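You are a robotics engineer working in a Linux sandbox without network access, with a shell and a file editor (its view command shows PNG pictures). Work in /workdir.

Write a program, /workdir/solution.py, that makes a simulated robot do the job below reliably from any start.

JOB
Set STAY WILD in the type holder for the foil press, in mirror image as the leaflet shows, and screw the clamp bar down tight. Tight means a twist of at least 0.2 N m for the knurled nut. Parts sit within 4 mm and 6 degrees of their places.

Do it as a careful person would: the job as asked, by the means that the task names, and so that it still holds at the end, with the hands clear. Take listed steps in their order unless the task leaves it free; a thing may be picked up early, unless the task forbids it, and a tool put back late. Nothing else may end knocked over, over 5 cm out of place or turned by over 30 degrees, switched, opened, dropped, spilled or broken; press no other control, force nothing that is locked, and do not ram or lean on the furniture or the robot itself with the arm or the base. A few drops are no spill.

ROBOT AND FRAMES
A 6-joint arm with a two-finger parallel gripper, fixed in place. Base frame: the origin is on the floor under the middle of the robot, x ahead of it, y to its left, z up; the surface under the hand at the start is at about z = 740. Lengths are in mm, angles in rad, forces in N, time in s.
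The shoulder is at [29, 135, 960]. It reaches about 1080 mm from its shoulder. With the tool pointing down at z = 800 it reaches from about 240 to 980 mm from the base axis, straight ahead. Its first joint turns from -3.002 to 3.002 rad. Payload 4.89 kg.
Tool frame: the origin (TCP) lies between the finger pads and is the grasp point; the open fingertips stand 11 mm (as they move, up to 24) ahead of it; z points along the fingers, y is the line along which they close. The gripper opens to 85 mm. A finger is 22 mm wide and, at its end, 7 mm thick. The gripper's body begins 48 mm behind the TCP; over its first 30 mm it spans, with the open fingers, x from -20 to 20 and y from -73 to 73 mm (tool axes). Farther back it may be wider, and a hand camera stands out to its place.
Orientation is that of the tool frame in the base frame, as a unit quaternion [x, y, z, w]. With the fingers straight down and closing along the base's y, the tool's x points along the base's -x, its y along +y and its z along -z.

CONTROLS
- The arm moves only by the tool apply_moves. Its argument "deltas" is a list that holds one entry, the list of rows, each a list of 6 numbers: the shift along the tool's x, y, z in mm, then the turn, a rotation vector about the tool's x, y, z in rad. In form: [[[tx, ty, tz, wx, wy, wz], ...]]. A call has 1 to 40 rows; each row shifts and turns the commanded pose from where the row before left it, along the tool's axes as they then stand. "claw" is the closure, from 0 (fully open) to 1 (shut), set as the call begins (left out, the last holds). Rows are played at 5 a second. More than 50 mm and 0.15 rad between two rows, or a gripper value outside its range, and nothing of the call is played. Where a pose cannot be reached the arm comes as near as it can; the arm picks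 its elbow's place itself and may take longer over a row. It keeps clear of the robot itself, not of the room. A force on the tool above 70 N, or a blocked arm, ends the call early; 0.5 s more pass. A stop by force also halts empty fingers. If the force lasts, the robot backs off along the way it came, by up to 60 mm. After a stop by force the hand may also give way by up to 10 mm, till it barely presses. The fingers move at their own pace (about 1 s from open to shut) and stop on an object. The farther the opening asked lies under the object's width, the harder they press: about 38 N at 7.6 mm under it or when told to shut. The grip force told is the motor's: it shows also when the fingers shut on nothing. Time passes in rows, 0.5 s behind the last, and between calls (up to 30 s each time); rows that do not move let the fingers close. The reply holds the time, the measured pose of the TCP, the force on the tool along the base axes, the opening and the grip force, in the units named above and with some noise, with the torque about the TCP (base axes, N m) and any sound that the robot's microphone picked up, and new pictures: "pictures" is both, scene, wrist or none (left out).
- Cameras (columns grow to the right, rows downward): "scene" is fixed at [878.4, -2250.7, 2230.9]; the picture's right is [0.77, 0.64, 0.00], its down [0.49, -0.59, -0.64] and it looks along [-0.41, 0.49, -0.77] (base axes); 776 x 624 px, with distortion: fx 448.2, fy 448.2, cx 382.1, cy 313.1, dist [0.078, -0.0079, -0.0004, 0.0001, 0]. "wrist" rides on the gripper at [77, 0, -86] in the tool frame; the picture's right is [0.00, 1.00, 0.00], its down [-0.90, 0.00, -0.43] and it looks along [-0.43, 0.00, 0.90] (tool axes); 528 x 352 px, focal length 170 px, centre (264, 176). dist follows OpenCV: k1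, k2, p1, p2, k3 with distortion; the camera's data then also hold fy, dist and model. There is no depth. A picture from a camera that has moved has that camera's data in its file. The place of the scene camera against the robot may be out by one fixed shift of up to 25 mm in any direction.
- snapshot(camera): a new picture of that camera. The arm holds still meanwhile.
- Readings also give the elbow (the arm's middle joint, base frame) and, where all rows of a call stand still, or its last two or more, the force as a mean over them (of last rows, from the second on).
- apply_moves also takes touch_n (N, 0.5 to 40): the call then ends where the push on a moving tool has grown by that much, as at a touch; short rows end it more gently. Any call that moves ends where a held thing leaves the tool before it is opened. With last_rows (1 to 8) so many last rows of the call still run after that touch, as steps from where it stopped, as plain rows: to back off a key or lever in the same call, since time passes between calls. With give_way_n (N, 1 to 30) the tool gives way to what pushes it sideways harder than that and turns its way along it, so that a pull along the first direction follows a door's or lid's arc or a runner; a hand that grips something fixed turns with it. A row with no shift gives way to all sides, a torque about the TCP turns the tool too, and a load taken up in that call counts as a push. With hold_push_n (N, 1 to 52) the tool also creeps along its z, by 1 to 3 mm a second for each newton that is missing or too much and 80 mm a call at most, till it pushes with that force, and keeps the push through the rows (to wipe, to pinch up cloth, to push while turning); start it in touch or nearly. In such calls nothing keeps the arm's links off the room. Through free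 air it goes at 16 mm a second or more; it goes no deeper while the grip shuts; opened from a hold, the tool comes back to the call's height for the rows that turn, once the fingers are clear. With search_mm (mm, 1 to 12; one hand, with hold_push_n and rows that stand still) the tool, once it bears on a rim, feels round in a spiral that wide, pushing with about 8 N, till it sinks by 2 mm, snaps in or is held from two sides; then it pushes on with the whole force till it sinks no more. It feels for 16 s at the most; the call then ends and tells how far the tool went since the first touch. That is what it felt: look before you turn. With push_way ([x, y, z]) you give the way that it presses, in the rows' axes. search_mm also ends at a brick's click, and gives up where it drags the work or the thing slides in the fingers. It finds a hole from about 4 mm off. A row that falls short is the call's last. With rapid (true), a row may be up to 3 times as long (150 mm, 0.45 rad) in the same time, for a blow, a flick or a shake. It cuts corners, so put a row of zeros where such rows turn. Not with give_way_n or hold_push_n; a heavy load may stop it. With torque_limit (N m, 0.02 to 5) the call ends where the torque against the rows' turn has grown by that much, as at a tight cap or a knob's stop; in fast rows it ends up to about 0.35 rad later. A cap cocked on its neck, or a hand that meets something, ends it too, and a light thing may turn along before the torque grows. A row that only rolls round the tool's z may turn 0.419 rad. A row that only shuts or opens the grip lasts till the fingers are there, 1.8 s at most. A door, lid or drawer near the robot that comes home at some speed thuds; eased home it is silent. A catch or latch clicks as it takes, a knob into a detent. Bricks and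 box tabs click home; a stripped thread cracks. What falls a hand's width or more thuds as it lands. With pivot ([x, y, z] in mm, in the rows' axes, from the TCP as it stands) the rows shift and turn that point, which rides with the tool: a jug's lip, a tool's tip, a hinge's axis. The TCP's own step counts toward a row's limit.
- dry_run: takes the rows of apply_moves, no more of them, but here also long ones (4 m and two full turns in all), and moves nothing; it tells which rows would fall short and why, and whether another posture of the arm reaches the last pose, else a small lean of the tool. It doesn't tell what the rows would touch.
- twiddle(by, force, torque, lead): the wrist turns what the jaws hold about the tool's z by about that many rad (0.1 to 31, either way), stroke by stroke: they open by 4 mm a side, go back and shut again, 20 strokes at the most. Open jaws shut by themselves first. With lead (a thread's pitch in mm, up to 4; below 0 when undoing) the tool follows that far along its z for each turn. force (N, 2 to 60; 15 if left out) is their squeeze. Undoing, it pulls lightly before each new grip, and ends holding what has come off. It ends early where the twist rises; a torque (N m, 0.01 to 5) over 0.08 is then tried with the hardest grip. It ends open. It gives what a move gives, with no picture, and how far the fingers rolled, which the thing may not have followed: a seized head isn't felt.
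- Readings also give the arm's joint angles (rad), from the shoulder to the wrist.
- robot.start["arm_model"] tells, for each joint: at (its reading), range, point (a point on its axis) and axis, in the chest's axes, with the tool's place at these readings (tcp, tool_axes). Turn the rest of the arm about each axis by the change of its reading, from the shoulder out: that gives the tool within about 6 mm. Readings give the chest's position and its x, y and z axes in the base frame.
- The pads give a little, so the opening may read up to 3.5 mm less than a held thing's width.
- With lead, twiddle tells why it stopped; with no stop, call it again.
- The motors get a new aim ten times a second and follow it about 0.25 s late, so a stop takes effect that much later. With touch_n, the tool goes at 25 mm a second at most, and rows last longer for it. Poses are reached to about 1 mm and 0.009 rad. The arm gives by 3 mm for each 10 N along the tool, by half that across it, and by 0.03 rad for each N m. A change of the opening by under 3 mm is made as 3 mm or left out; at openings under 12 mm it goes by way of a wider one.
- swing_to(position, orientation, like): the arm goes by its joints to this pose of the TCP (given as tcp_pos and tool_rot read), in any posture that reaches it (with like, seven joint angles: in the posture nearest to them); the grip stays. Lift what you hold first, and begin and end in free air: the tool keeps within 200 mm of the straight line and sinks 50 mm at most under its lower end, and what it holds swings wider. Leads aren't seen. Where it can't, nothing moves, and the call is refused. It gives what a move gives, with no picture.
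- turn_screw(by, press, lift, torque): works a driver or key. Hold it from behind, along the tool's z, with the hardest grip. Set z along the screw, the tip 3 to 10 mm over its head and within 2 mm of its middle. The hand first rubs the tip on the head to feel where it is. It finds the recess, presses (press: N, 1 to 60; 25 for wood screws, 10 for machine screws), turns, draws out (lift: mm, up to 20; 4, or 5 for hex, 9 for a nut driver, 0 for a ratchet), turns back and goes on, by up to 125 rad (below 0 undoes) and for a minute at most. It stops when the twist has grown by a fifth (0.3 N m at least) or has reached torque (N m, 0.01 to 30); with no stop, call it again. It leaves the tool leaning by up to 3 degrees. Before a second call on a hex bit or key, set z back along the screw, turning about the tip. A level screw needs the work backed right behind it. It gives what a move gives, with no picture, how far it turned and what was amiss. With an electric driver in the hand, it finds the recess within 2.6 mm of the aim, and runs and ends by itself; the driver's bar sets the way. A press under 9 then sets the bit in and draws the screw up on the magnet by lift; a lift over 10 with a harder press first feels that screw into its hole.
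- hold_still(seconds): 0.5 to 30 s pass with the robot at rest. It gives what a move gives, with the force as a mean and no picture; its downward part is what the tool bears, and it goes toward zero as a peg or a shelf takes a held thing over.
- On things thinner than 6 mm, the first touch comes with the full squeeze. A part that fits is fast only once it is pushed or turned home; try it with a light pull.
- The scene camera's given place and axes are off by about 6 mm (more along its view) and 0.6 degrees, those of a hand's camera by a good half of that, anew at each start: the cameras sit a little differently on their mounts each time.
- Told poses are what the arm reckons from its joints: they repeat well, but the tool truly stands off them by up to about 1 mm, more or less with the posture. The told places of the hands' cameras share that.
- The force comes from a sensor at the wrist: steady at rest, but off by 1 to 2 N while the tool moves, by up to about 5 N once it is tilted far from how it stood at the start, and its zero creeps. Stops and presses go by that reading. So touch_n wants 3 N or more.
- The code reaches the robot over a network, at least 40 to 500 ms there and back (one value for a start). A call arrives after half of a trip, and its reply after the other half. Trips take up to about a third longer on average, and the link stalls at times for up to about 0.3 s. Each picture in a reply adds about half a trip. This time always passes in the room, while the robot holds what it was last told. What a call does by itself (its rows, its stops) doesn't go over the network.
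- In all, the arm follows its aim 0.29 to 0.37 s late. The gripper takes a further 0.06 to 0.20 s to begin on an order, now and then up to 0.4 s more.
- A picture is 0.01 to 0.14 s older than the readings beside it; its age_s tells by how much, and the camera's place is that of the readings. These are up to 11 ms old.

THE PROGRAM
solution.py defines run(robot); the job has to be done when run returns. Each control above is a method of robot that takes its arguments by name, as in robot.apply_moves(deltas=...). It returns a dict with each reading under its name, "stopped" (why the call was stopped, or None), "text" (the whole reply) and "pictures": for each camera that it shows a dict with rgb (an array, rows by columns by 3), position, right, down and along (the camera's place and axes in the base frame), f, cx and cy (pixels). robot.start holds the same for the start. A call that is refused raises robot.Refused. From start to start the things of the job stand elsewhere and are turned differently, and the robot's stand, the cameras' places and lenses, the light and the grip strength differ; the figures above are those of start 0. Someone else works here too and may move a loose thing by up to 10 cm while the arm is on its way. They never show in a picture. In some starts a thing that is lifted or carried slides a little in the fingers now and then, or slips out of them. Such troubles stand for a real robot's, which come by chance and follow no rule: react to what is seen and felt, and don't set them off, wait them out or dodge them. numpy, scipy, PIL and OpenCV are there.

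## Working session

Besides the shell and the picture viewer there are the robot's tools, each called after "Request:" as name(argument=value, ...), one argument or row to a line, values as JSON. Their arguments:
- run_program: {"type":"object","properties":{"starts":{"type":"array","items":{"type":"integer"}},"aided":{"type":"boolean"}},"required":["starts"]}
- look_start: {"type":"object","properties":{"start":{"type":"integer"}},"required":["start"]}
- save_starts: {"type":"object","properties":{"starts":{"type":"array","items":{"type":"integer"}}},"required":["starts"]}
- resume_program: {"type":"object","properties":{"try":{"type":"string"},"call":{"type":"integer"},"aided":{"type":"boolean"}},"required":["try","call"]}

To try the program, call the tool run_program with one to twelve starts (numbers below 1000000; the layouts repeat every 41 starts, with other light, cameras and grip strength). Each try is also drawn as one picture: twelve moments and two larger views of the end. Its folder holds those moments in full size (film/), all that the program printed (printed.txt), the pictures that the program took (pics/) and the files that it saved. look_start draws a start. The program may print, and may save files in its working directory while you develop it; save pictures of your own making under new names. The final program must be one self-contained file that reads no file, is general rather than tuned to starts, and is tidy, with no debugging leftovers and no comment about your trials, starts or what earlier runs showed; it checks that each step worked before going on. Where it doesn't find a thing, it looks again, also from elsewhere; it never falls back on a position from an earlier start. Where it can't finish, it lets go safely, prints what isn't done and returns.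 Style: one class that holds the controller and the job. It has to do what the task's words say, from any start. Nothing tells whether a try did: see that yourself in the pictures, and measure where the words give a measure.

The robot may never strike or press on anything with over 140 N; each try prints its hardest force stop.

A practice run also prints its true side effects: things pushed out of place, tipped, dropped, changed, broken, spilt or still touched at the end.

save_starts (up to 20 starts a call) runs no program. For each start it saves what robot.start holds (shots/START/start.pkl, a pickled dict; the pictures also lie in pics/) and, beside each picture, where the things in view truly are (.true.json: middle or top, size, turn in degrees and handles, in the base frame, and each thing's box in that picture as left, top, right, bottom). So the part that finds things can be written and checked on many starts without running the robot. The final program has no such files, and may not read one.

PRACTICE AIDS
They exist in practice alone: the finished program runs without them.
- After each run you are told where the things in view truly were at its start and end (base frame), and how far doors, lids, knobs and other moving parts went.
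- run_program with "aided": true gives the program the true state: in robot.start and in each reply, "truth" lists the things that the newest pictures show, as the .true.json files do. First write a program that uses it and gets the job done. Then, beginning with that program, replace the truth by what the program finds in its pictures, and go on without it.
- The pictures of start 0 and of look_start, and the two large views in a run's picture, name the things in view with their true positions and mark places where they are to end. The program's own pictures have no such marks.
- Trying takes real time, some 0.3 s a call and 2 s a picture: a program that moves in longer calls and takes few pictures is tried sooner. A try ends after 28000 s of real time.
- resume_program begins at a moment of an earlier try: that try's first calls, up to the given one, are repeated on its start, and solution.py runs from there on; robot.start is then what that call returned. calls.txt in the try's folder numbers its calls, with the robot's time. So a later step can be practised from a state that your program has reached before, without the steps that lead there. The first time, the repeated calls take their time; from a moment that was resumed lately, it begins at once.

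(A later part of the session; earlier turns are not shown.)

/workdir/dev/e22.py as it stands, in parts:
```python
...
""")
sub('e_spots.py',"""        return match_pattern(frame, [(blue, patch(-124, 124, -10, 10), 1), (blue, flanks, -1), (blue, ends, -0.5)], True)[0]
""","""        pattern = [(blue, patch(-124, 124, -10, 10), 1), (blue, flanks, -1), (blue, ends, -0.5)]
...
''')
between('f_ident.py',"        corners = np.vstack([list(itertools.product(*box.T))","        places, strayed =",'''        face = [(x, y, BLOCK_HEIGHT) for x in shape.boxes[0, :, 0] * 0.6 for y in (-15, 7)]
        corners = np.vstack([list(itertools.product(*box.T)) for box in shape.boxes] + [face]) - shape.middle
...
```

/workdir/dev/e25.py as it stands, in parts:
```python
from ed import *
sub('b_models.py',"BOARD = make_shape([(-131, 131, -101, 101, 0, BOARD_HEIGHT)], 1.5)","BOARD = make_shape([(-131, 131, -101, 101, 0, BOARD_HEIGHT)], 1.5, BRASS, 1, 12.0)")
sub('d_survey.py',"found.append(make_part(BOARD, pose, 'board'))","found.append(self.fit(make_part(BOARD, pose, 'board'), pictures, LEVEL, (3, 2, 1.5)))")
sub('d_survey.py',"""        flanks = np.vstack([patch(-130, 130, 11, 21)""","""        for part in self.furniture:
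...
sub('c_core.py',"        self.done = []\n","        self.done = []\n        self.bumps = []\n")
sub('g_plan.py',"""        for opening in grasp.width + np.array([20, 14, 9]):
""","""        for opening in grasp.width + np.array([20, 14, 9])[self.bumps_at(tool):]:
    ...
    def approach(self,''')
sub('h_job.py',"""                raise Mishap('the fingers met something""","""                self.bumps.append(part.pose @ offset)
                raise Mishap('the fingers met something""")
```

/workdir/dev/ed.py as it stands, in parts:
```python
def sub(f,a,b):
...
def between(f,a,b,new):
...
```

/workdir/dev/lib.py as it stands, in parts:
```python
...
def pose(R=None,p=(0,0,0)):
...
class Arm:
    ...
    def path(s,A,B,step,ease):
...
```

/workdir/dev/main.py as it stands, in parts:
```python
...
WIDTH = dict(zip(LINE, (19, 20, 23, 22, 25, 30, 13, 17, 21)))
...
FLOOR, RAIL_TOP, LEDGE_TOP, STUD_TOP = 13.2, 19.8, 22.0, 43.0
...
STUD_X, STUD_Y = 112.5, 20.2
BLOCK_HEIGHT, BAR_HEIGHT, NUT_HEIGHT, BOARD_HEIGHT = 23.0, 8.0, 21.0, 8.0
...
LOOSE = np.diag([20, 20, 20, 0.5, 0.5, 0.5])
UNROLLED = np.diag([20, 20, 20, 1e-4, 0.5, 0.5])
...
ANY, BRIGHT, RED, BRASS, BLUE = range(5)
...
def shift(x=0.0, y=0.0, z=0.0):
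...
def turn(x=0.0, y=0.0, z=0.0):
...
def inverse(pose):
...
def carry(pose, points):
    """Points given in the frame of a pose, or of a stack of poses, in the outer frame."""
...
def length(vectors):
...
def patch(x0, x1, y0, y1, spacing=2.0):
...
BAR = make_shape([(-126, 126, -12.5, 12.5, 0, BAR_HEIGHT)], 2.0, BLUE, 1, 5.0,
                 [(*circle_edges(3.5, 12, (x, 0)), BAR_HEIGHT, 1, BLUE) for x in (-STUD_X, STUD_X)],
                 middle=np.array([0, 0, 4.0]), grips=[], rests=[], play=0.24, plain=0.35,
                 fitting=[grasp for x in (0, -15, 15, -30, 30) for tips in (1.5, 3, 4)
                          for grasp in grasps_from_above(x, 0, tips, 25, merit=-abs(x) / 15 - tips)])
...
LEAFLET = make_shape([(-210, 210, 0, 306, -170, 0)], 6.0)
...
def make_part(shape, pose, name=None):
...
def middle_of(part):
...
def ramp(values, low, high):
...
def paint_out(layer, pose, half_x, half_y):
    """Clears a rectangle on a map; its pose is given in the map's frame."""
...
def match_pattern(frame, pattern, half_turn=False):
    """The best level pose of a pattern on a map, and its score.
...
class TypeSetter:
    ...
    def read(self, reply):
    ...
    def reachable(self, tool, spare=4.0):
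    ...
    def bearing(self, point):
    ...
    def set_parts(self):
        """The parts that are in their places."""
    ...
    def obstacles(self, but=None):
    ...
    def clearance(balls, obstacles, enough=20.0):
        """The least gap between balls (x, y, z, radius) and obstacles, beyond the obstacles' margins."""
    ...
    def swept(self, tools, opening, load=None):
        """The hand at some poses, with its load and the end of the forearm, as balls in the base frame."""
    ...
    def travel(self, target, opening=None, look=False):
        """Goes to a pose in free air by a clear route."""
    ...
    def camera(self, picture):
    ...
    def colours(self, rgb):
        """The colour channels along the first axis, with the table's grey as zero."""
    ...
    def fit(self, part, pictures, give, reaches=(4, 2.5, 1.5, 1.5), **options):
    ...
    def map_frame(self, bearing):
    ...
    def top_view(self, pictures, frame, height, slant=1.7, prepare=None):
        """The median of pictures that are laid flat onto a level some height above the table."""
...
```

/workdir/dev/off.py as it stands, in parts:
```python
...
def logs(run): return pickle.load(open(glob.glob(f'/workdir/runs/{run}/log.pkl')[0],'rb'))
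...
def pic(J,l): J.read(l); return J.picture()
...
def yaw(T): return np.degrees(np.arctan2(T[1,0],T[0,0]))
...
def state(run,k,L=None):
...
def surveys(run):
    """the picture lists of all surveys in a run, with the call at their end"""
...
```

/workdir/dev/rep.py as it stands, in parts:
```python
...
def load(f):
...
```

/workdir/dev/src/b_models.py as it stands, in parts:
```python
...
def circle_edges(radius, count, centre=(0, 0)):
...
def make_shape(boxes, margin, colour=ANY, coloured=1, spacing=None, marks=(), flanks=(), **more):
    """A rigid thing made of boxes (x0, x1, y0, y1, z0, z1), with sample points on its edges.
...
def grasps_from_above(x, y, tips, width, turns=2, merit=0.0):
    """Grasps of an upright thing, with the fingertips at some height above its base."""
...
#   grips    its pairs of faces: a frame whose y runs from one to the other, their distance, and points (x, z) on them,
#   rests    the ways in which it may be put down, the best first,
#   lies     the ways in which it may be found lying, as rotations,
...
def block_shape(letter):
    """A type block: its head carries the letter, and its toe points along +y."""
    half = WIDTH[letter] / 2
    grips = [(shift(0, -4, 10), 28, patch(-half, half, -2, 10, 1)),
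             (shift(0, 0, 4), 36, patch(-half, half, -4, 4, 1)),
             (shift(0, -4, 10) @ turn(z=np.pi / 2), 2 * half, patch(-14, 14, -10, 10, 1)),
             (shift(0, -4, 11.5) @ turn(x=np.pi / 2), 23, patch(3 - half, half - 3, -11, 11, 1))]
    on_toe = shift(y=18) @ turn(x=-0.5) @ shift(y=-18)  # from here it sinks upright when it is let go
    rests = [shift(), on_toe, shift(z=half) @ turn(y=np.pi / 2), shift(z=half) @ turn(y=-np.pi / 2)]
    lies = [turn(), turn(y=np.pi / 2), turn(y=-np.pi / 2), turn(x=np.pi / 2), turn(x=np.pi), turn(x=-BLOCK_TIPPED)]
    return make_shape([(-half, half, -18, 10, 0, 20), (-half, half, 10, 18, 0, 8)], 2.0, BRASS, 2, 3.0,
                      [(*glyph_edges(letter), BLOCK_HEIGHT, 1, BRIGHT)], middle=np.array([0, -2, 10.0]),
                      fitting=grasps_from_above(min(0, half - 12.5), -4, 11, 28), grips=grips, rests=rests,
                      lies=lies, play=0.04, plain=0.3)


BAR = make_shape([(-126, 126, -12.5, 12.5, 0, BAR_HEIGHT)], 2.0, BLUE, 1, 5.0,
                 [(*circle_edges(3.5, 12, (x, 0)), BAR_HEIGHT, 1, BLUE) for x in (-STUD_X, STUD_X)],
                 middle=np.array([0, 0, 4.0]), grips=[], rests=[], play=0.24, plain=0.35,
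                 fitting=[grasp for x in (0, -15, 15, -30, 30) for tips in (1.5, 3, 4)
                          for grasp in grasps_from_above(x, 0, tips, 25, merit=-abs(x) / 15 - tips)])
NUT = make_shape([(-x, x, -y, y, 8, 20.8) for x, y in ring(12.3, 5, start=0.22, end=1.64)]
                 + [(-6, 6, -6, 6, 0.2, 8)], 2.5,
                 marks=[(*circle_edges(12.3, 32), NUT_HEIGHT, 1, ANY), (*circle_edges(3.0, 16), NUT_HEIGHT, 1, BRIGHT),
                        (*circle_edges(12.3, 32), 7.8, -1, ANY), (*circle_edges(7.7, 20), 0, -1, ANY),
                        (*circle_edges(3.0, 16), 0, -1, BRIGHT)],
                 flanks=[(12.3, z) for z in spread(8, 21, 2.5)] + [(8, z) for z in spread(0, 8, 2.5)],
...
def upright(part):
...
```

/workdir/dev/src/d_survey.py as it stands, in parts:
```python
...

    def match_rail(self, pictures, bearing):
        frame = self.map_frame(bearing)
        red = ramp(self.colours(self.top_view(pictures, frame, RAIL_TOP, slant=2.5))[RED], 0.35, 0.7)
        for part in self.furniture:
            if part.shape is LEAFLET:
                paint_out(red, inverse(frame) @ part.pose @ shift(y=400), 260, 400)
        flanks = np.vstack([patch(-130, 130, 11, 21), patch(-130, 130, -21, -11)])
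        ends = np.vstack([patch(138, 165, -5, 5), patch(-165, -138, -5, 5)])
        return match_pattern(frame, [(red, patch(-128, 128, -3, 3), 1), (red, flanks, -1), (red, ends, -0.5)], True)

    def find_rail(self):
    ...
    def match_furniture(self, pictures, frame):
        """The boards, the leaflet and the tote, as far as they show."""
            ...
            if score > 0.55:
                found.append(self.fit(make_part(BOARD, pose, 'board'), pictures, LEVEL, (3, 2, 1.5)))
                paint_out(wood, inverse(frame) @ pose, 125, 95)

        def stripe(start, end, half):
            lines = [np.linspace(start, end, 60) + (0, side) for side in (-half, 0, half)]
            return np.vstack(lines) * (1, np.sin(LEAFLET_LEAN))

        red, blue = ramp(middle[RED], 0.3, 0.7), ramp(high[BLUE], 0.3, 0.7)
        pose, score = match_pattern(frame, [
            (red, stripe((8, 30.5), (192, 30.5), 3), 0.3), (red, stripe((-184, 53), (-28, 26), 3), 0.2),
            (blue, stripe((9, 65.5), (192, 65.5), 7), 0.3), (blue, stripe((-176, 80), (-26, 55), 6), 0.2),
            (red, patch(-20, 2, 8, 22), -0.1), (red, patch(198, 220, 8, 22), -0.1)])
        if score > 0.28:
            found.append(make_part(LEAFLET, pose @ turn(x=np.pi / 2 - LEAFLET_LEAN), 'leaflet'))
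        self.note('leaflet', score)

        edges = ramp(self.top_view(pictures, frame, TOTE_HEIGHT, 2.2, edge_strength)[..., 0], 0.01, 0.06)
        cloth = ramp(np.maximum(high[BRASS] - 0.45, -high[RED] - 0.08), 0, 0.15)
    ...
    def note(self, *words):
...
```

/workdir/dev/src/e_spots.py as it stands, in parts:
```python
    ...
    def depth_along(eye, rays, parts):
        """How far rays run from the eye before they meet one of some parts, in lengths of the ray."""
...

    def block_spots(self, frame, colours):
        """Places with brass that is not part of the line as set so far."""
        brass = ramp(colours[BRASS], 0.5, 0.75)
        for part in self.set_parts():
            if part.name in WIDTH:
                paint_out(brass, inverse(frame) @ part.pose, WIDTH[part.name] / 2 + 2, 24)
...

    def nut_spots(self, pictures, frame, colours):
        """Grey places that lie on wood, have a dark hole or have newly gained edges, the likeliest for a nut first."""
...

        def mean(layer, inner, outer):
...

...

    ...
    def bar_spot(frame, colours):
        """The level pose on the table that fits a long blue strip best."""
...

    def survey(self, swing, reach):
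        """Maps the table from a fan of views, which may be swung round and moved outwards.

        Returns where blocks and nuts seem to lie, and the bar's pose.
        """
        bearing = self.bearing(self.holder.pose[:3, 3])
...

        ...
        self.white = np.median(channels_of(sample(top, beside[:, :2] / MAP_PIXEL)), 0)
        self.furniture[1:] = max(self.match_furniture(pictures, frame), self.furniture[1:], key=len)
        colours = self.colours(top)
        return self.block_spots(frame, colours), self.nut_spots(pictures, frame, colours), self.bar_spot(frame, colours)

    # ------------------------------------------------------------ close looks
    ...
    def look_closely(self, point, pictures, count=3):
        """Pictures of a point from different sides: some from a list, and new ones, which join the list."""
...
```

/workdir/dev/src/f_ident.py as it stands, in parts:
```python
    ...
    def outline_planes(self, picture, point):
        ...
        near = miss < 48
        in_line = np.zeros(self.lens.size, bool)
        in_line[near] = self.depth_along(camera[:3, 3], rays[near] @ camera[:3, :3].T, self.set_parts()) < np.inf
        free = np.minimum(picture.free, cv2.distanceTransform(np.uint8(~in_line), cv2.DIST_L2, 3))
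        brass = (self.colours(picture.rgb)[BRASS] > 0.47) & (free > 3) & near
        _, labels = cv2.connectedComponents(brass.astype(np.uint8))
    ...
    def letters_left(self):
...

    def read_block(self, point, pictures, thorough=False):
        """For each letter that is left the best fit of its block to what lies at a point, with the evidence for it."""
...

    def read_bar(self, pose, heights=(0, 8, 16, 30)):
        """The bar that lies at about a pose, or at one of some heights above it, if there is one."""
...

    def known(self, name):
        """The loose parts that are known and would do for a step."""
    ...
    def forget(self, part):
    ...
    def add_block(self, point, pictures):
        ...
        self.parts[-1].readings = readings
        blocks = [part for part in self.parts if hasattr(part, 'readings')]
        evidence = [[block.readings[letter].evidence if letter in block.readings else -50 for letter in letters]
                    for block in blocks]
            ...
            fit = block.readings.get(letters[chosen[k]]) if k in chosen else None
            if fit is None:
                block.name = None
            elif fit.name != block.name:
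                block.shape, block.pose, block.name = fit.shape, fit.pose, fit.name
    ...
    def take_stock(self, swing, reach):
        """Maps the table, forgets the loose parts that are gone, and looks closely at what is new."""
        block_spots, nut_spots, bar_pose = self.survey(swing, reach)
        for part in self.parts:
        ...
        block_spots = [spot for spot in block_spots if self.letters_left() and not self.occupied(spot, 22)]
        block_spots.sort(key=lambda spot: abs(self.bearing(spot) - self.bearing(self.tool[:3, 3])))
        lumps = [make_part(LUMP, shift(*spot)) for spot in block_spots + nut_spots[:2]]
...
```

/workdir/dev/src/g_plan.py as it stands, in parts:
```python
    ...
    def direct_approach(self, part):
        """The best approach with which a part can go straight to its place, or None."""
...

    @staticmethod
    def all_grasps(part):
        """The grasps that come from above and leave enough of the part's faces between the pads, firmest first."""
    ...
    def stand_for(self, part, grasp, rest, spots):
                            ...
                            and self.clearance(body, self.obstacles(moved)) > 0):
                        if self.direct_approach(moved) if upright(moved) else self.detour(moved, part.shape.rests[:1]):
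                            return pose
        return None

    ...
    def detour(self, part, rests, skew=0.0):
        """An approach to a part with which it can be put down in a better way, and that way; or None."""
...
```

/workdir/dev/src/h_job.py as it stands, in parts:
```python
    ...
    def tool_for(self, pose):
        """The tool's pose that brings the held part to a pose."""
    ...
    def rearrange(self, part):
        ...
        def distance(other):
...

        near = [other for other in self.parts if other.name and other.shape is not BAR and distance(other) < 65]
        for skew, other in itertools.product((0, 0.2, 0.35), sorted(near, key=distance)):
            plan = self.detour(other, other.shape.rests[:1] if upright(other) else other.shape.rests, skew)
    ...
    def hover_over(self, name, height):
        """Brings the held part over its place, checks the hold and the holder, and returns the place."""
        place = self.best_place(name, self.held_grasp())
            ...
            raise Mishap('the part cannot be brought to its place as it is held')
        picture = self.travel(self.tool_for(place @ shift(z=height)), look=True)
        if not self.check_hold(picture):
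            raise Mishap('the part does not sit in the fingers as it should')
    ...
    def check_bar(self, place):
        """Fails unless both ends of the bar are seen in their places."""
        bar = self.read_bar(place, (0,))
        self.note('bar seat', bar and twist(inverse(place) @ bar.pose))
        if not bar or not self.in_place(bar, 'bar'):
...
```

View /workdir/dev/m.png

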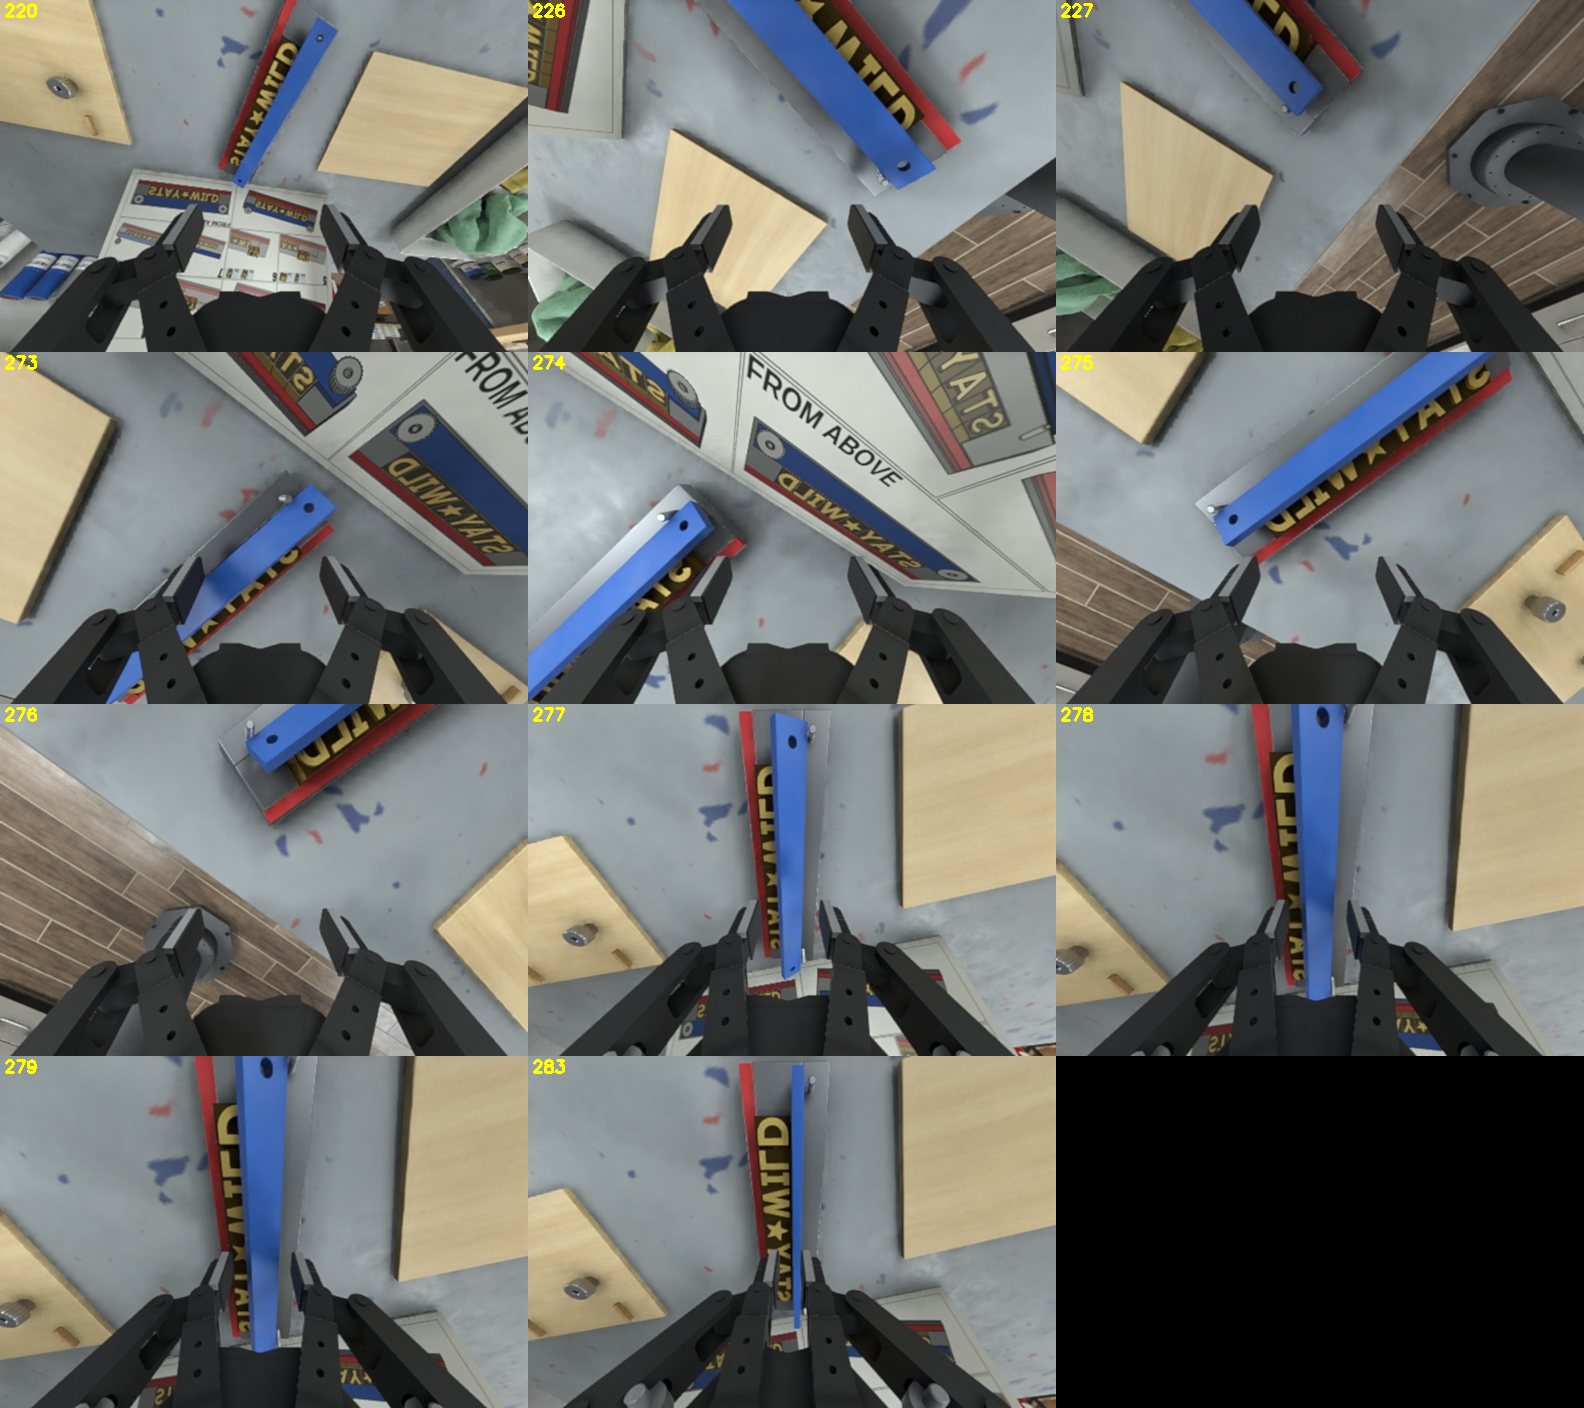

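```bash
cd /workdir/dev; cat > f1.py <<'E'
from off import *
import re,os
for d in sorted(glob.glob('/workdir/runs/01[2-9]_start*')):
    if not os.path.exists(d+'/out.txt') or not os.path.exists(d+'/state.pkl'): continue
    ls=[l for l in open(d+'/out.txt') if 'slipped out' in l]
    if not ls: continue
    run=os.path.basename(d); S=pickle.load(open(d+'/state.pkl','rb'))
    for l in ls:
        k=int(l.split()[0]); s=S[max(i for i in S if i<k)]
        p=np.array(re.findall(r'\[(.*)\]',l)[0].split(),float)
        print(run,k,l.split()[3],carry(inverse(s['holder'][1]),p[None])[0].round(),len(s['done']))
E
python f1.py
cat > f2.py <<'E'
from off import *
run='019_start92'; L,SV=surveys(run)
for k,J,P in SV:
    if k<210: continue
    frame=J.map_frame(J.bearing(J.holder.pose[:3,3]))
    out=[]
    for h in (16,22,32,44):
        col=J.colours(J.top_view(P,frame,h))
        blue=ramp(col[BLUE],0.35,0.7)
        for part in J.furniture:
            if part.shape is LEAFLET: paint_out(blue, inverse(frame) @ part.pose @ shift(y=400), 260, 400)
        flanks = np.vstack([patch(-126, 126, 17, 27), patch(-126, 126, -27, -17)])
        ends = np.vstack([patch(130, 145, -12, 12), patch(-145, -130, -12, 12)])
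        p,s=match_pattern(frame,[(blue, patch(-124, 124, -10, 10), 1), (blue, flanks, -1), (blue, ends, -0.5)],True)
        out.append((h,round(s,2),p[:2,3].round(),round(yaw(p))))
    print(k,out)
E
python f2.py
```

```text
014_start15 51 S [ 40. -63.  88.] 0
014_start15 210 first [ 93. 102.  92.] 10
014_start18 77 S [101. -79.  87.] 0
014_start18 122 T [-238.  336.   82.] 1
014_start18 175 * [219. -48.  67.] 4
014_start18 198 * [219. -46.  67.] 4
014_start18 286 D [ 88. -93.  86.] 8
014_start18 318 bar [-269.  163.   81.] 9
014_start3 61 S [ -13. -183.   76.] 0
014_start3 144 * [  46. -164.   88.] 4
014_start3 230 bar [-166.  261.   81.] 9
014_start4 262 first [ -8. -17.  90.] 10
015_start1 133 L [-117.  -90.   81.] 7
015_start1 156 L [-126. -134.   78.] 7
015_start1 508 bar [ -9. 314.  78.] 9
015_start1 532 bar [ -8. 313.  78.] 9
015_start7 123 * [ 16. -80.  99.] 4
016_start12 61 S [-191. -150.   83.] 0
016_start12 240 I [198. 217.  82.] 6
016_start12 329 L [-89. -22.  89.] 7
016_start17 205 D [ -41. -110.   87.] 8
016_start17 305 first [ 15. 197.  87.] 10
016_start19 50 S [-285.  209.   74.] 0
016_start19 233 Y [-293.   -9.   78.] 3
016_start7 213 * [  42. -190.   83.] 4
017_start28 91 Y [ 49. 251.  84.] 3
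017_start28 176 D [152. 329.  82.] 8
017_start64 172 D [-183.   33.   85.] 8
017_start64 270 second [234.  58.  79.] 11
018_start43 88 Y [-50.  71.  89.] 3
018_start43 198 L [-106.   90.   87.] 7
018_start43 258 D [-110.  126.   85.] 8
018_start46 224 D [-225.   85.   81.] 8
019_start105 63 S [-40. -12.  87.] 0
019_start82 95 * [104. 398.  72.] 4
019_start82 200 bar [ -63. -226.   84.] 9
019_start91 137 W [ -62. -215.   82.] 5
019_start91 161 W [-27.  -8.  88.] 5
019_start91 218 L [ -47. -235.   79.] 7
019_start92 84 Y [-15. 115.  87.] 3
019_start92 164 L [ 6. 89. 83.] 7
019_start92 207 bar [-1. 20. 93.] 9
223 [(16, np.float64(0.52), array([497., 643.]), -148), (22, np.float64(0.88), array([494., 645.]), -152), (32, np.float64(0.93), array([490., 641.]), -151), (44, np.float64(0.99), array([488., 635.]), -152)]
240 [(16, np.float64(0.44), array([767., 698.]), 136), (22, np.float64(0.43), array([755., 696.]), 136), (32, np.float64(0.44), array([701., 728.]), 136), (44, np.float64(0.43), array([733., 673.]), 135)]
255 [(16, np.float64(0.55), array([495., 632.]), -149), (22, np.float64(0.79), array([494., 633.]), -149), (32, np.float64(0.98), array([494., 631.]), -150), (44, np.float64(1.0), array([491., 626.]), -151)]
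296 [(16, np.float64(0.1), array([495., 637.]), -151), (22, np.float64(0.16), array([493., 636.]), -151), (32, np.float64(0.48), array([492., 637.]), -152), (44, np.float64(0.62), array([491., 630.]), -151)]
320 [(16, np.float64(0.09), array([498., 642.]), -150), (22, np.float64(0.15), array([495., 639.]), -152), (32, np.float64(0.4), array([492., 636.]), -151), (44, np.float64(0.57), array([488., 629.]), -152)]
335 [(16, np.float64(0.14), array([495., 637.]), -150), (22, np.float64(0.23), array([494., 637.]), -150), (32, np.float64(0.5), array([492., 634.]), -151), (44, np.float64(0.69), array([492., 632.]), -152)]
365 [(16, np.float64(0.08), array([501., 646.]), -151), (22, np.float64(0.12), array([496., 642.]), -151), (32, np.float64(0.3), array([492., 636.]), -151), (44, np.float64(0.56), array([487., 628.]), -151)]
```

```bash
cd /workdir/dev; cat > f3.py <<'E'
from off import *
run='019_start92'; L,SV=surveys(run)
for k,J,P in SV:
    print(k,[(p.name,p.pose[:2,3].round().tolist(),round(yaw(p.pose))) for p in J.furniture[1:]])
E
python f3.py; cat ed.py
```

```text
21 [('board', [732.0, 368.0], 131), ('board', [307.0, 801.0], 135), ('leaflet', [624.0, 714.0], -47), ('tote', [148.0, 1061.0], 134)]
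100 [('board', [733.0, 368.0], 132), ('board', [306.0, 800.0], 135), ('leaflet', [625.0, 714.0], -47), ('tote', [146.0, 1062.0], 134)]
180 [('board', [307.0, 801.0], 135), ('board', [733.0, 368.0], 132), ('leaflet', [624.0, 715.0], -47), ('tote', [150.0, 1060.0], 136)]
223 [('board', [732.0, 368.0], 132), ('board', [307.0, 801.0], 135), ('leaflet', [626.0, 714.0], -47), ('tote', [150.0, 1060.0], 136)]
240 [('board', [734.0, 369.0], 131), ('board', [307.0, 802.0], 135), ('leaflet', [446.0, 560.0], 25), ('tote', [76.0, 988.0], 135)]
255 [('board', [732.0, 368.0], 132), ('board', [307.0, 801.0], 135), ('leaflet', [623.0, 715.0], -46), ('tote', [149.0, 1061.0], 137)]
296 [('board', [307.0, 801.0], 135), ('board', [732.0, 368.0], 132), ('leaflet', [626.0, 713.0], -47), ('tote', [149.0, 1060.0], 137)]
320 [('board', [733.0, 369.0], 132), ('board', [308.0, 802.0], 135), ('leaflet', [625.0, 712.0], -46), ('tote', [148.0, 1060.0], 136)]
335 [('board', [307.0, 801.0], 135), ('board', [732.0, 367.0], 132), ('leaflet', [625.0, 713.0], -46), ('tote', [149.0, 1061.0], 136)]
365 [('board', [734.0, 369.0], 132), ('board', [308.0, 802.0], 135), ('leaflet', [622.0, 715.0], -46), ('tote', [146.0, 1061.0], 135)]
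def sub(f,a,b):
    s=open('/workdir/dev/src/'+f).read(); assert s.count(a)==1,(f,a,s.count(a))
    open('/workdir/dev/src/'+f,'w').write(s.replace(a,b))
def between(f,a,b,new):
    s=open('/workdir/dev/src/'+f).read(); assert s.count(a)==1,(f,a,s.count(a)); i=s.index(a); j=s.index(b,i) if b else len(s)
    open('/workdir/dev/src/'+f,'w').write(s[:i]+new+s[j:])
```

```bash
cd /workdir/dev; cp -r src src019; cat > f4.py <<'E'
from off import *
def trial(J,P,pose,label):
    out=[]
    t=time.time()
    for roll in (0,0.6,-0.6,np.pi/2):
        fits=[J.fit(make_part(BAR,pose@shift(0,dy,dz)@turn(x=roll)@shift(*-BAR.middle),'bar'),P,UNROLLED if roll==0 else LOOSE,(9,6,4,2.5,1.5)) for dz in (-12,-4,4) for dy in (0,)]
        f=max(fits,key=lambda f:f.support)
        out.append(f'{middle_of(f).round()} r{np.degrees(np.arctan2(f.pose[2,1],f.pose[2,2])):.0f} s{f.support:.2f} m{f.mark_support:.2f}')
    print(label,' | '.join(out),round(time.time()-t,1))
run='019_start92'; L=logs(run)
for ks,pose in [((224,225,226,227),shift(488,635,784)@turn(z=np.radians(-152))),((273,274,275,276),shift(491,626,784)@turn(z=np.radians(-151))),((297,298,299,300,301,302),shift(491,630,784)@turn(z=np.radians(-151)))]:
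    J,_=state(run,ks[0]-1,L); P=[pic(J,L[k]) for k in ks if L[k].get('pictures')]
    trial(J,P,pose,str(ks[0]))
import os
for d in sorted(glob.glob('/workdir/runs/019_start*'))+['/workdir/runs/018_start61']:
    run=os.path.basename(d); L=logs(run)
    for l in open(d+'/out.txt'):
        w=l.split()
        if w[2]=='bar' and w[3].startswith('[') and 'start92' not in run:
            k=int(w[0]); J,_=state(run,k+2,L); P=[pic(J,L[i]) for i in range(k-3,k+1) if L[i].get('pictures')]
            T=[t for i in range(k+1) for t in L[i].get('truth') or [] if t['name']=='clamp bar'][-1]
            if k<70 : trial(J,P,shift(*np.add(T['centre'],(2,2,3)))@turn(z=np.radians(T['yaw'])),run[4:]+str(T['centre']))
E
python f4.py | cut -c1-250
```

```text
224 [489. 634. 782.] r0 s0.27 m0.08 | [488. 632. 772.] r35 s0.31 m0.04 | [491. 630. 774.] r-4 s0.31 m0.17 | [485. 638. 767.] r81 s0.32 m0.00 0.2
273 [496. 628. 776.] r-0 s0.54 m0.11 | [495. 629. 780.] r32 s0.70 m0.16 | [495. 628. 776.] r-2 s0.54 m0.11 | [496. 626. 790.] r126 s0.50 m0.00 0.2
297 [495. 628. 780.] r-0 s0.28 m0.17 | [494. 630. 780.] r60 s0.36 m0.00 | [493. 631. 774.] r-59 s0.32 m0.14 | [492. 634. 775.] r91 s0.68 m0.00 0.3
start100[884.0, 388.0, 760.0] [885. 388. 760.] r-0 s0.74 m0.40 | [884. 388. 761.] r23 s0.71 m0.18 | [885. 388. 760.] r-3 s0.78 m0.37 | [886. 391. 772.] r121 s0.56 m0.00 0.3
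start105[817.0, 398.0, 760.0] [817. 398. 760.] r-0 s0.76 m0.51 | [817. 398. 760.] r10 s0.74 m0.43 | [817. 398. 760.] r-21 s0.69 m0.30 | [821. 403. 772.] r100 s0.46 m0.00 0.2
start109[784.0, 427.0, 760.0] [784. 428. 759.] r-0 s0.57 m0.22 | [784. 428. 761.] r18 s0.59 m0.21 | [784. 428. 761.] r-26 s0.54 m0.16 | [787. 432. 772.] r107 s0.50 m0.00 0.2
start82[703.0, 362.0, 760.0] [703. 362. 760.] r-0 s0.69 m0.34 | [703. 362. 762.] r26 s0.65 m0.17 | [702. 362. 759.] r-12 s0.68 m0.28 | [703. 363. 763.] r136 s0.62 m0.00 0.2
start83[815.0, 371.0, 760.0] [816. 371. 759.] r-0 s0.71 m0.27 | [816. 371. 760.] r29 s0.69 m0.12 | [816. 371. 759.] r-7 s0.76 m0.29 | [817. 372. 756.] r48 s0.50 m0.25 0.2
start85[766.0, 443.0, 760.0] [767. 442. 758.] r-0 s0.72 m0.38 | [768. 442. 757.] r38 s0.69 m0.22 | [768. 442. 757.] r2 s0.76 m0.36 | [768. 442. 756.] r39 s0.68 m0.17 0.2
start86[745.0, 392.0, 760.0] [745. 392. 759.] r0 s0.79 m0.45 | [746. 392. 760.] r11 s0.77 m0.46 | [746. 392. 760.] r-22 s0.71 m0.23 | [746. 391. 759.] r36 s0.66 m0.17 0.2
start88[851.0, 427.0, 760.0] [851. 428. 758.] r-0 s0.67 m0.33 | [851. 428. 759.] r9 s0.71 m0.34 | [851. 427. 759.] r-22 s0.66 m0.20 | [852. 430. 768.] r123 s0.58 m0.00 0.2
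start91[924.0, 338.0, 760.0] [923. 338. 760.] r0 s0.85 m0.60 | [923. 338. 761.] r3 s0.87 m0.59 | [923. 338. 762.] r-28 s0.83 m0.19 | [926. 342. 770.] r111 s0.63 m0.00 0.2
start95[770.0, 366.0, 760.0] [771. 367. 760.] r-0 s0.76 m0.32 | [771. 366. 761.] r24 s0.58 m0.18 | [771. 366. 760.] r-13 s0.60 m0.30 | [776. 371. 775.] r100 s0.57 m0.00 0.2
start97[843.0, 431.0, 760.0] [844. 430. 760.] r-0 s0.70 m0.41 | [844. 430. 762.] r25 s0.68 m0.17 | [844. 430. 760.] r-5 s0.74 m0.38 | [844. 433. 770.] r129 s0.65 m0.00 0.2
start61[745.0, 392.0, 760.0] [745. 392. 760.] r-0 s0.70 m0.23 | [745. 391. 761.] r21 s0.59 m0.13 | [745. 392. 760.] r-10 s0.63 m0.24 | [749. 396. 773.] r106 s0.52 m0.00 0.2
```

```bash
cd /workdir/dev; cat > e26.py <<'E'
from ed import *
# the bar: rolled, on edge, on top of things
between('b_models.py',"BAR = make_shape(","NUT = make_shape(",'''BAR = make_shape([(-126, 126, -12.5, 12.5, 0, BAR_HEIGHT)], 2.0, BLUE, 1, 5.0,
                 [(*circle_edges(3.5, 12, (x, 0)), BAR_HEIGHT, 1, BLUE) for x in (-STUD_X, STUD_X)],
                 middle=np.array([0, 0, 4.0]), play=0.24, plain=0.35,
                 fitting=[grasp for x in (0, -15, 15, -30, 30) for tips in (1.5, 3, 4)
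                          for grasp in grasps_from_above(x, 0, tips, 25, merit=-abs(x) / 15 - tips)],
                 grips=[(shift(z=4) @ turn(x=np.pi / 2), BAR_HEIGHT, patch(-25, 25, -12.5, 12.5, 1))],
                 lies=[turn(x=roll) for roll in (0, 0.6, -0.6, np.pi / 2)],
                 rests=[shift(z=12.5 * abs(np.sin(roll))) @ turn(x=roll) for roll in (0, 1, -1)])
''')
sub('b_models.py',"#   rests    the ways in which it may be put down, the best first,","#   rests    the ways in which it may be put down, the best first (from a slant it sinks onto its base),")
sub('b_models.py',"@ shift(y=-18)  # from here it sinks upright when it is let go","@ shift(y=-18)")
sub('d_survey.py','''    def match_rail(self, pictures, bearing):
        frame = self.map_frame(bearing)
        red = ramp(self.colours(self.top_view(pictures, frame, RAIL_TOP, slant=2.5))[RED], 0.35, 0.7)
        for part in self.furniture:
            if part.shape is LEAFLET:
                paint_out(red, inverse(frame) @ part.pose @ shift(y=400), 260, 400)
        flanks = np.vstack([patch(-130, 130, 11, 21), patch(-130, 130, -21, -11)])
        ends = np.vstack([patch(138, 165, -5, 5), patch(-165, -138, -5, 5)])
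        return match_pattern(frame, [(red, patch(-128, 128, -3, 3), 1), (red, flanks, -1), (red, ends, -0.5)], True)
''','''    def match_strip(self, top, frame, channel, half_x, half_y):
        """The level pose on a map that fits a coloured strip best, and its score. The leaflet's pictures don't count."""
        layer = ramp(self.colours(top)[channel], 0.35, 0.7)
        for part in self.furniture:
            if part.shape is LEAFLET:
                paint_out(layer, inverse(frame) @ part.pose @ shift(y=400), 260, 400)
        within = patch(2 - half_x, half_x - 2, 2 - half_y, half_y - 2)
        flank, end = patch(-half_x, half_x, half_y + 5, half_y + 15), patch(half_x + 6, half_x + 28, -half_y, half_y)
        pattern = [(layer, within, 1), (layer, np.vstack([flank, -flank]), -1), (layer, np.vstack([end, -end]), -0.5)]
        return match_pattern(frame, pattern, True)

    def match_rail(self, pictures, bearing):
        frame = self.map_frame(bearing)
        return self.match_strip(self.top_view(pictures, frame, RAIL_TOP, slant=2.5), frame, RED, 130, 5.3)
''')
sub('d_survey.py','''        red, blue = ramp(middle[RED], 0.3, 0.7), ramp(high[BLUE], 0.3, 0.7)
''','''        red, blue = ramp(middle[RED], 0.3, 0.7), ramp(high[BLUE], 0.3, 0.7)
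        paint_out(red, inverse(frame) @ self.holder.pose, 140, 45)
''')
between('e_spots.py',"    def block_spots(","    def nut_spots(",'''    def block_spots(self, frame, colours, known=()):
        """Places with brass that belongs neither to the line as set so far nor to some known blocks."""
        brass = ramp(colours[BRASS], 0.5, 0.75)
        for part in self.set_parts():
            if part.name in WIDTH:
                paint_out(brass, inverse(frame) @ part.pose, WIDTH[part.name] / 2 + 2, 24)
        for part in known:
            paint_out(brass, inverse(frame) @ shift(*middle_of(part)), 17, 17)
        return self.spots(frame, cv2.GaussianBlur(brass, (0, 0), 3.5), 0.3)

''')
between('e_spots.py',"    @staticmethod\n    def bar_spot(","    def survey(",'''    def bar_spot(self, pictures, frame):
        """The level pose of the bar's upper side, which may be near the table or high on other things."""
        levels = [(height, *self.match_strip(self.top_view(pictures, frame, height), frame, BLUE, 126, 12.5))
                  for height in (22, 10, 33, 44)]
        height, pose, _ = max(levels, key=lambda level: level[2])
        self.note('bar spot', *[f'{h}:{s:.2f}' for h, _, s in levels])
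        return shift(z=height) @ pose

''')
sub('e_spots.py',"        Returns where blocks and nuts seem to lie, and the bar's pose.\n","        Returns the pictures, the map's frame and its colours.\n")
sub('e_spots.py','''        self.furniture[1:] = max(self.match_furniture(pictures, frame), self.furniture[1:], key=len)
        colours = self.colours(top)
        return self.block_spots(frame, colours), self.nut_spots(pictures, frame, colours), self.bar_spot(frame, colours)
''','''        self.furniture[1:] = max(self.furniture[1:], self.match_furniture(pictures, frame), key=len)
        return pictures, frame, self.colours(top)
''')
sub('f_ident.py','''        in_line = np.zeros(self.lens.size, bool)
        in_line[near] = self.depth_along(camera[:3, 3], rays[near] @ camera[:3, :3].T, self.set_parts()) < np.inf
        free = np.minimum(picture.free, cv2.distanceTransform(np.uint8(~in_line), cv2.DIST_L2, 3))
''','''        others, taken = self.set_parts() + self.loose_blocks(), np.zeros(self.lens.size, bool)
        taken[near] = self.depth_along(camera[:3, 3], rays[near] @ camera[:3, :3].T, others) < np.inf
        free = np.minimum(picture.free, cv2.distanceTransform(np.uint8(~taken), cv2.DIST_L2, 3))
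''')
sub('f_ident.py','''    def read_block(self,''','''    def loose_blocks(self):
        """The loose blocks that have been read."""
        return [part for part in self.parts if hasattr(part, 'readings')]

    def read_block(self,''')
between('f_ident.py',"    def read_bar(","    def known(",'''    def read_bar(self, top):
        """The bar whose upper side lies at about a pose, if there is one. It counts as flat unless it plainly leans."""
        ends = carry(top, np.array([(-100, 0, 0), (100, 0, 0)]))
        pictures = [picture for end in ends for picture in self.look_closely(end, [], 2)]
        fits = []
        for lie, side, height in itertools.product(BAR.lies, (0, -8, 8), (-20, -12, -4, 4, 12)):
            guess = make_part(BAR, top @ shift(0, side, height) @ lie @ shift(*-BAR.middle), 'bar')
            fits.append(self.fit(guess, pictures, UNROLLED if lie[2, 2] == 1 else LOOSE, (9, 6, 4, 2.5, 1.5)))
        bar = max(fits, key=lambda fit: fit.support - 0.1 * (abs(fit.pose[2, 1]) > 0.02))
        self.note('bar', bar.pose[:3, 3], bar.pose[2, :2], bar.support, bar.mark_support)
        if bar.pose[2, 2] < 0:
            bar.pose = bar.pose @ shift(z=BAR_HEIGHT) @ turn(x=np.pi)
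        return bar if bar.support > 0.4 else None

''')
sub('f_ident.py','''        blocks = [part for part in self.parts if hasattr(part, 'readings')]
''','''        blocks = self.loose_blocks()
''')
sub('f_ident.py','''            if fit is None:
                block.name = None
''','''            if fit is None or fit.evidence < max(evidence[k]) - 12:
                block.name = None
''')
between('f_ident.py',"        block_spots, nut_spots, bar_pose = self.survey(","        block_spots.sort(",'''        overview, frame, colours = self.survey(swing, reach)
        block_spots, nut_spots = self.block_spots(frame, colours), self.nut_spots(overview, frame, colours)
        bar_pose = self.bar_spot(overview, frame)
        for part in self.parts:
            spots = [bar_pose[:3, 3]] if part.shape is BAR else nut_spots if part.shape is NUT else block_spots
            if part.name is None or not any(length((middle_of(part) - spot)[:2]) < 22 for spot in spots):
                self.forget(part)
        block_spots = self.block_spots(frame, colours, self.loose_blocks()) if self.letters_left() else []
''')
sub('g_plan.py','''                        if self.direct_approach(moved) if upright(moved) else self.detour(moved, part.shape.rests[:1]):
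                            return pose
''','''                        if (self.direct_approach(moved) if upright(moved)
                                else part.shape is BAR or self.detour(moved, part.shape.rests[:1])):
                            return pose
''')
sub('h_job.py','''        near = [other for other in self.parts if other.name and other.shape is not BAR and distance(other) < 65]
''','''        near = [other for other in self.parts if other.name and distance(other) < 65]
''')
sub('h_job.py','''        bar = self.read_bar(place, (0,))
''','''        bar = self.read_bar(place @ shift(z=BAR_HEIGHT))
''')
sub('h_job.py','''        picture = self.travel(self.tool_for(place @ shift(z=height)), look=True)
''','''        across = self.holder.pose[:3, 1]
        over = self.tool_for(place @ shift(z=height))
        beside = shift(*across * np.copysign(65, across @ (self.tool - over)[:3, 3])) @ over
        if self.reachable(beside) and self.clearance(self.swept([beside], self.opening, self.held), self.obstacles()) > 5:
            self.travel(beside)
        picture = self.travel(over, look=True)
''')
sub('h_job.py','"""Brings the held part over its place, checks the hold and the holder, and returns the place."""','"""Brings the held part over its place from the side, checks the hold and the holder, and returns the place."""')
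E
python e26.py; python final.py
cat > f5.py <<'E'
from off import *
import os
from multiprocessing import Pool
def one(run):
    L,SV=surveys(run); out=[]
    for k,J,P in SV[:(10 if 'start92' in run else 1)]:
        J.note=lambda *a: out.append(' '.join(map(str,a)))
        frame=J.map_frame(J.bearing(J.holder.pose[:3,3]))
        p=J.bar_spot(P,frame)
        T=[t for i in range(k+1) for t in L[i].get('truth') or [] if t['name']=='clamp bar'][-1]
        out[-1]+=f" {run} {k} err {(p[:3,3]-T['centre']).round()}"
        J.note=lambda *a:None
        F=J.match_furniture(P,frame); out[-1]+=' '+' '.join(f'{f.pose[:2,3].round()}' for f in F if f.name=='leaflet')
        r,s=J.match_rail(P[2:3],J.bearing(J.holder.pose[:3,3])); out[-1]+=f' rail {s:.2f}'
    return out
with Pool(6) as p:
    for o in p.map(one,[os.path.basename(d) for d in sorted(glob.glob('/workdir/runs/019_start*'))]): print('\n'.join(o))
E
nproc; time python f5.py
```

```text
769 121         """The level pose on a map that fits a coloured strip best, and its score. The leaflet's pictures don't count."""
1500 122         if self.reachable(beside) and self.clearance(self.swept([beside], self.opening, self.held), self.obstacles()) > 5:
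unused __init__
1725 lines
2
bar spot 22:1.00 10:1.00 33:0.99 44:0.95 019_start100 21 err [-0.  1.  2.] [800. 604.] rail 1.00
bar spot 22:1.00 10:1.00 33:0.99 44:0.95 019_start105 20 err [0. 0. 2.] [679. 649.] rail 1.00
bar spot 22:1.00 10:1.00 33:0.99 44:0.95 019_start109 20 err [-1. -0.  2.] [628. 709.] rail 1.00
bar spot 22:0.99 10:0.99 33:0.98 44:0.93 019_start82 20 err [-1.  0.  2.] [539. 651.] rail 1.00
bar spot 22:1.00 10:1.00 33:0.98 44:0.95 019_start83 20 err [ 11.   1. -10.] [648. 661.] rail 1.00
bar spot 22:1.00 10:1.00 33:0.99 44:0.97 019_start85 20 err [ 1. -2.  2.] [615. 722.] rail 1.00
bar spot 22:1.00 10:1.00 33:0.99 44:0.96 019_start86 22 err [  7.   2. -10.] [614. 636.] rail 1.00
bar spot 22:0.99 10:0.98 33:0.98 44:0.95 019_start88 21 err [ 1. -0.  2.] [682. 723.] rail 0.99
bar spot 22:1.00 10:1.00 33:0.99 44:0.95 019_start91 20 err [-2.  2.  2.] [766. 633.] rail 1.00
bar spot 22:1.00 10:1.00 33:0.98 44:0.95 019_start92 21 err [-1. -2.  2.] [624. 714.] rail 1.00
bar spot 22:1.00 10:1.00 33:0.99 44:0.96 019_start92 100 err [ 0. -1.  2.] [625. 714.] rail 1.00
bar spot 22:1.00 10:0.99 33:0.98 44:0.95 019_start92 180 err [ 0. -1.  2.] [624. 715.] rail 1.00
bar spot 22:0.91 10:0.26 33:0.96 44:0.99 019_start92 223 err [ 0.  0. -1.] [626. 714.] rail 1.00
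bar spot 22:0.42 10:0.44 33:0.43 44:0.42 019_start92 240 err [286.  72. -30.] [625. 712.] rail 0.31
bar spot 22:0.80 10:0.28 33:0.99 44:1.00 019_start92 255 err [ 0. -2.  4.] [623. 715.] rail 1.00
bar spot 22:0.16 10:0.05 33:0.49 44:0.60 019_start92 296 err [-0. -4. 10.] [626. 713.] rail 1.00
bar spot 22:0.15 10:0.05 33:0.41 44:0.55 019_start92 320 err [-4. -6. 10.] [625. 712.] rail 0.99
bar spot 22:0.22 10:0.09 33:0.51 44:0.66 019_start92 335 err [ 1. -3. 10.] [625. 713.] rail 0.91
bar spot 22:0.13 10:0.05 33:0.32 44:0.53 019_start92 365 err [-4. -6. 10.] [622. 715.] rail 0.96
bar spot 22:1.00 10:1.00 33:0.99 44:0.95 019_start95 21 err [-1. -1.  2.] [635. 632.] rail 1.00
bar spot 22:1.00 10:1.00 33:0.99 44:0.97 019_start97 21 err [ 2. -2.  2.] [688. 720.] rail 1.00
real	1m40.519s
user	2m16.580s
sys	0m8.910s
```

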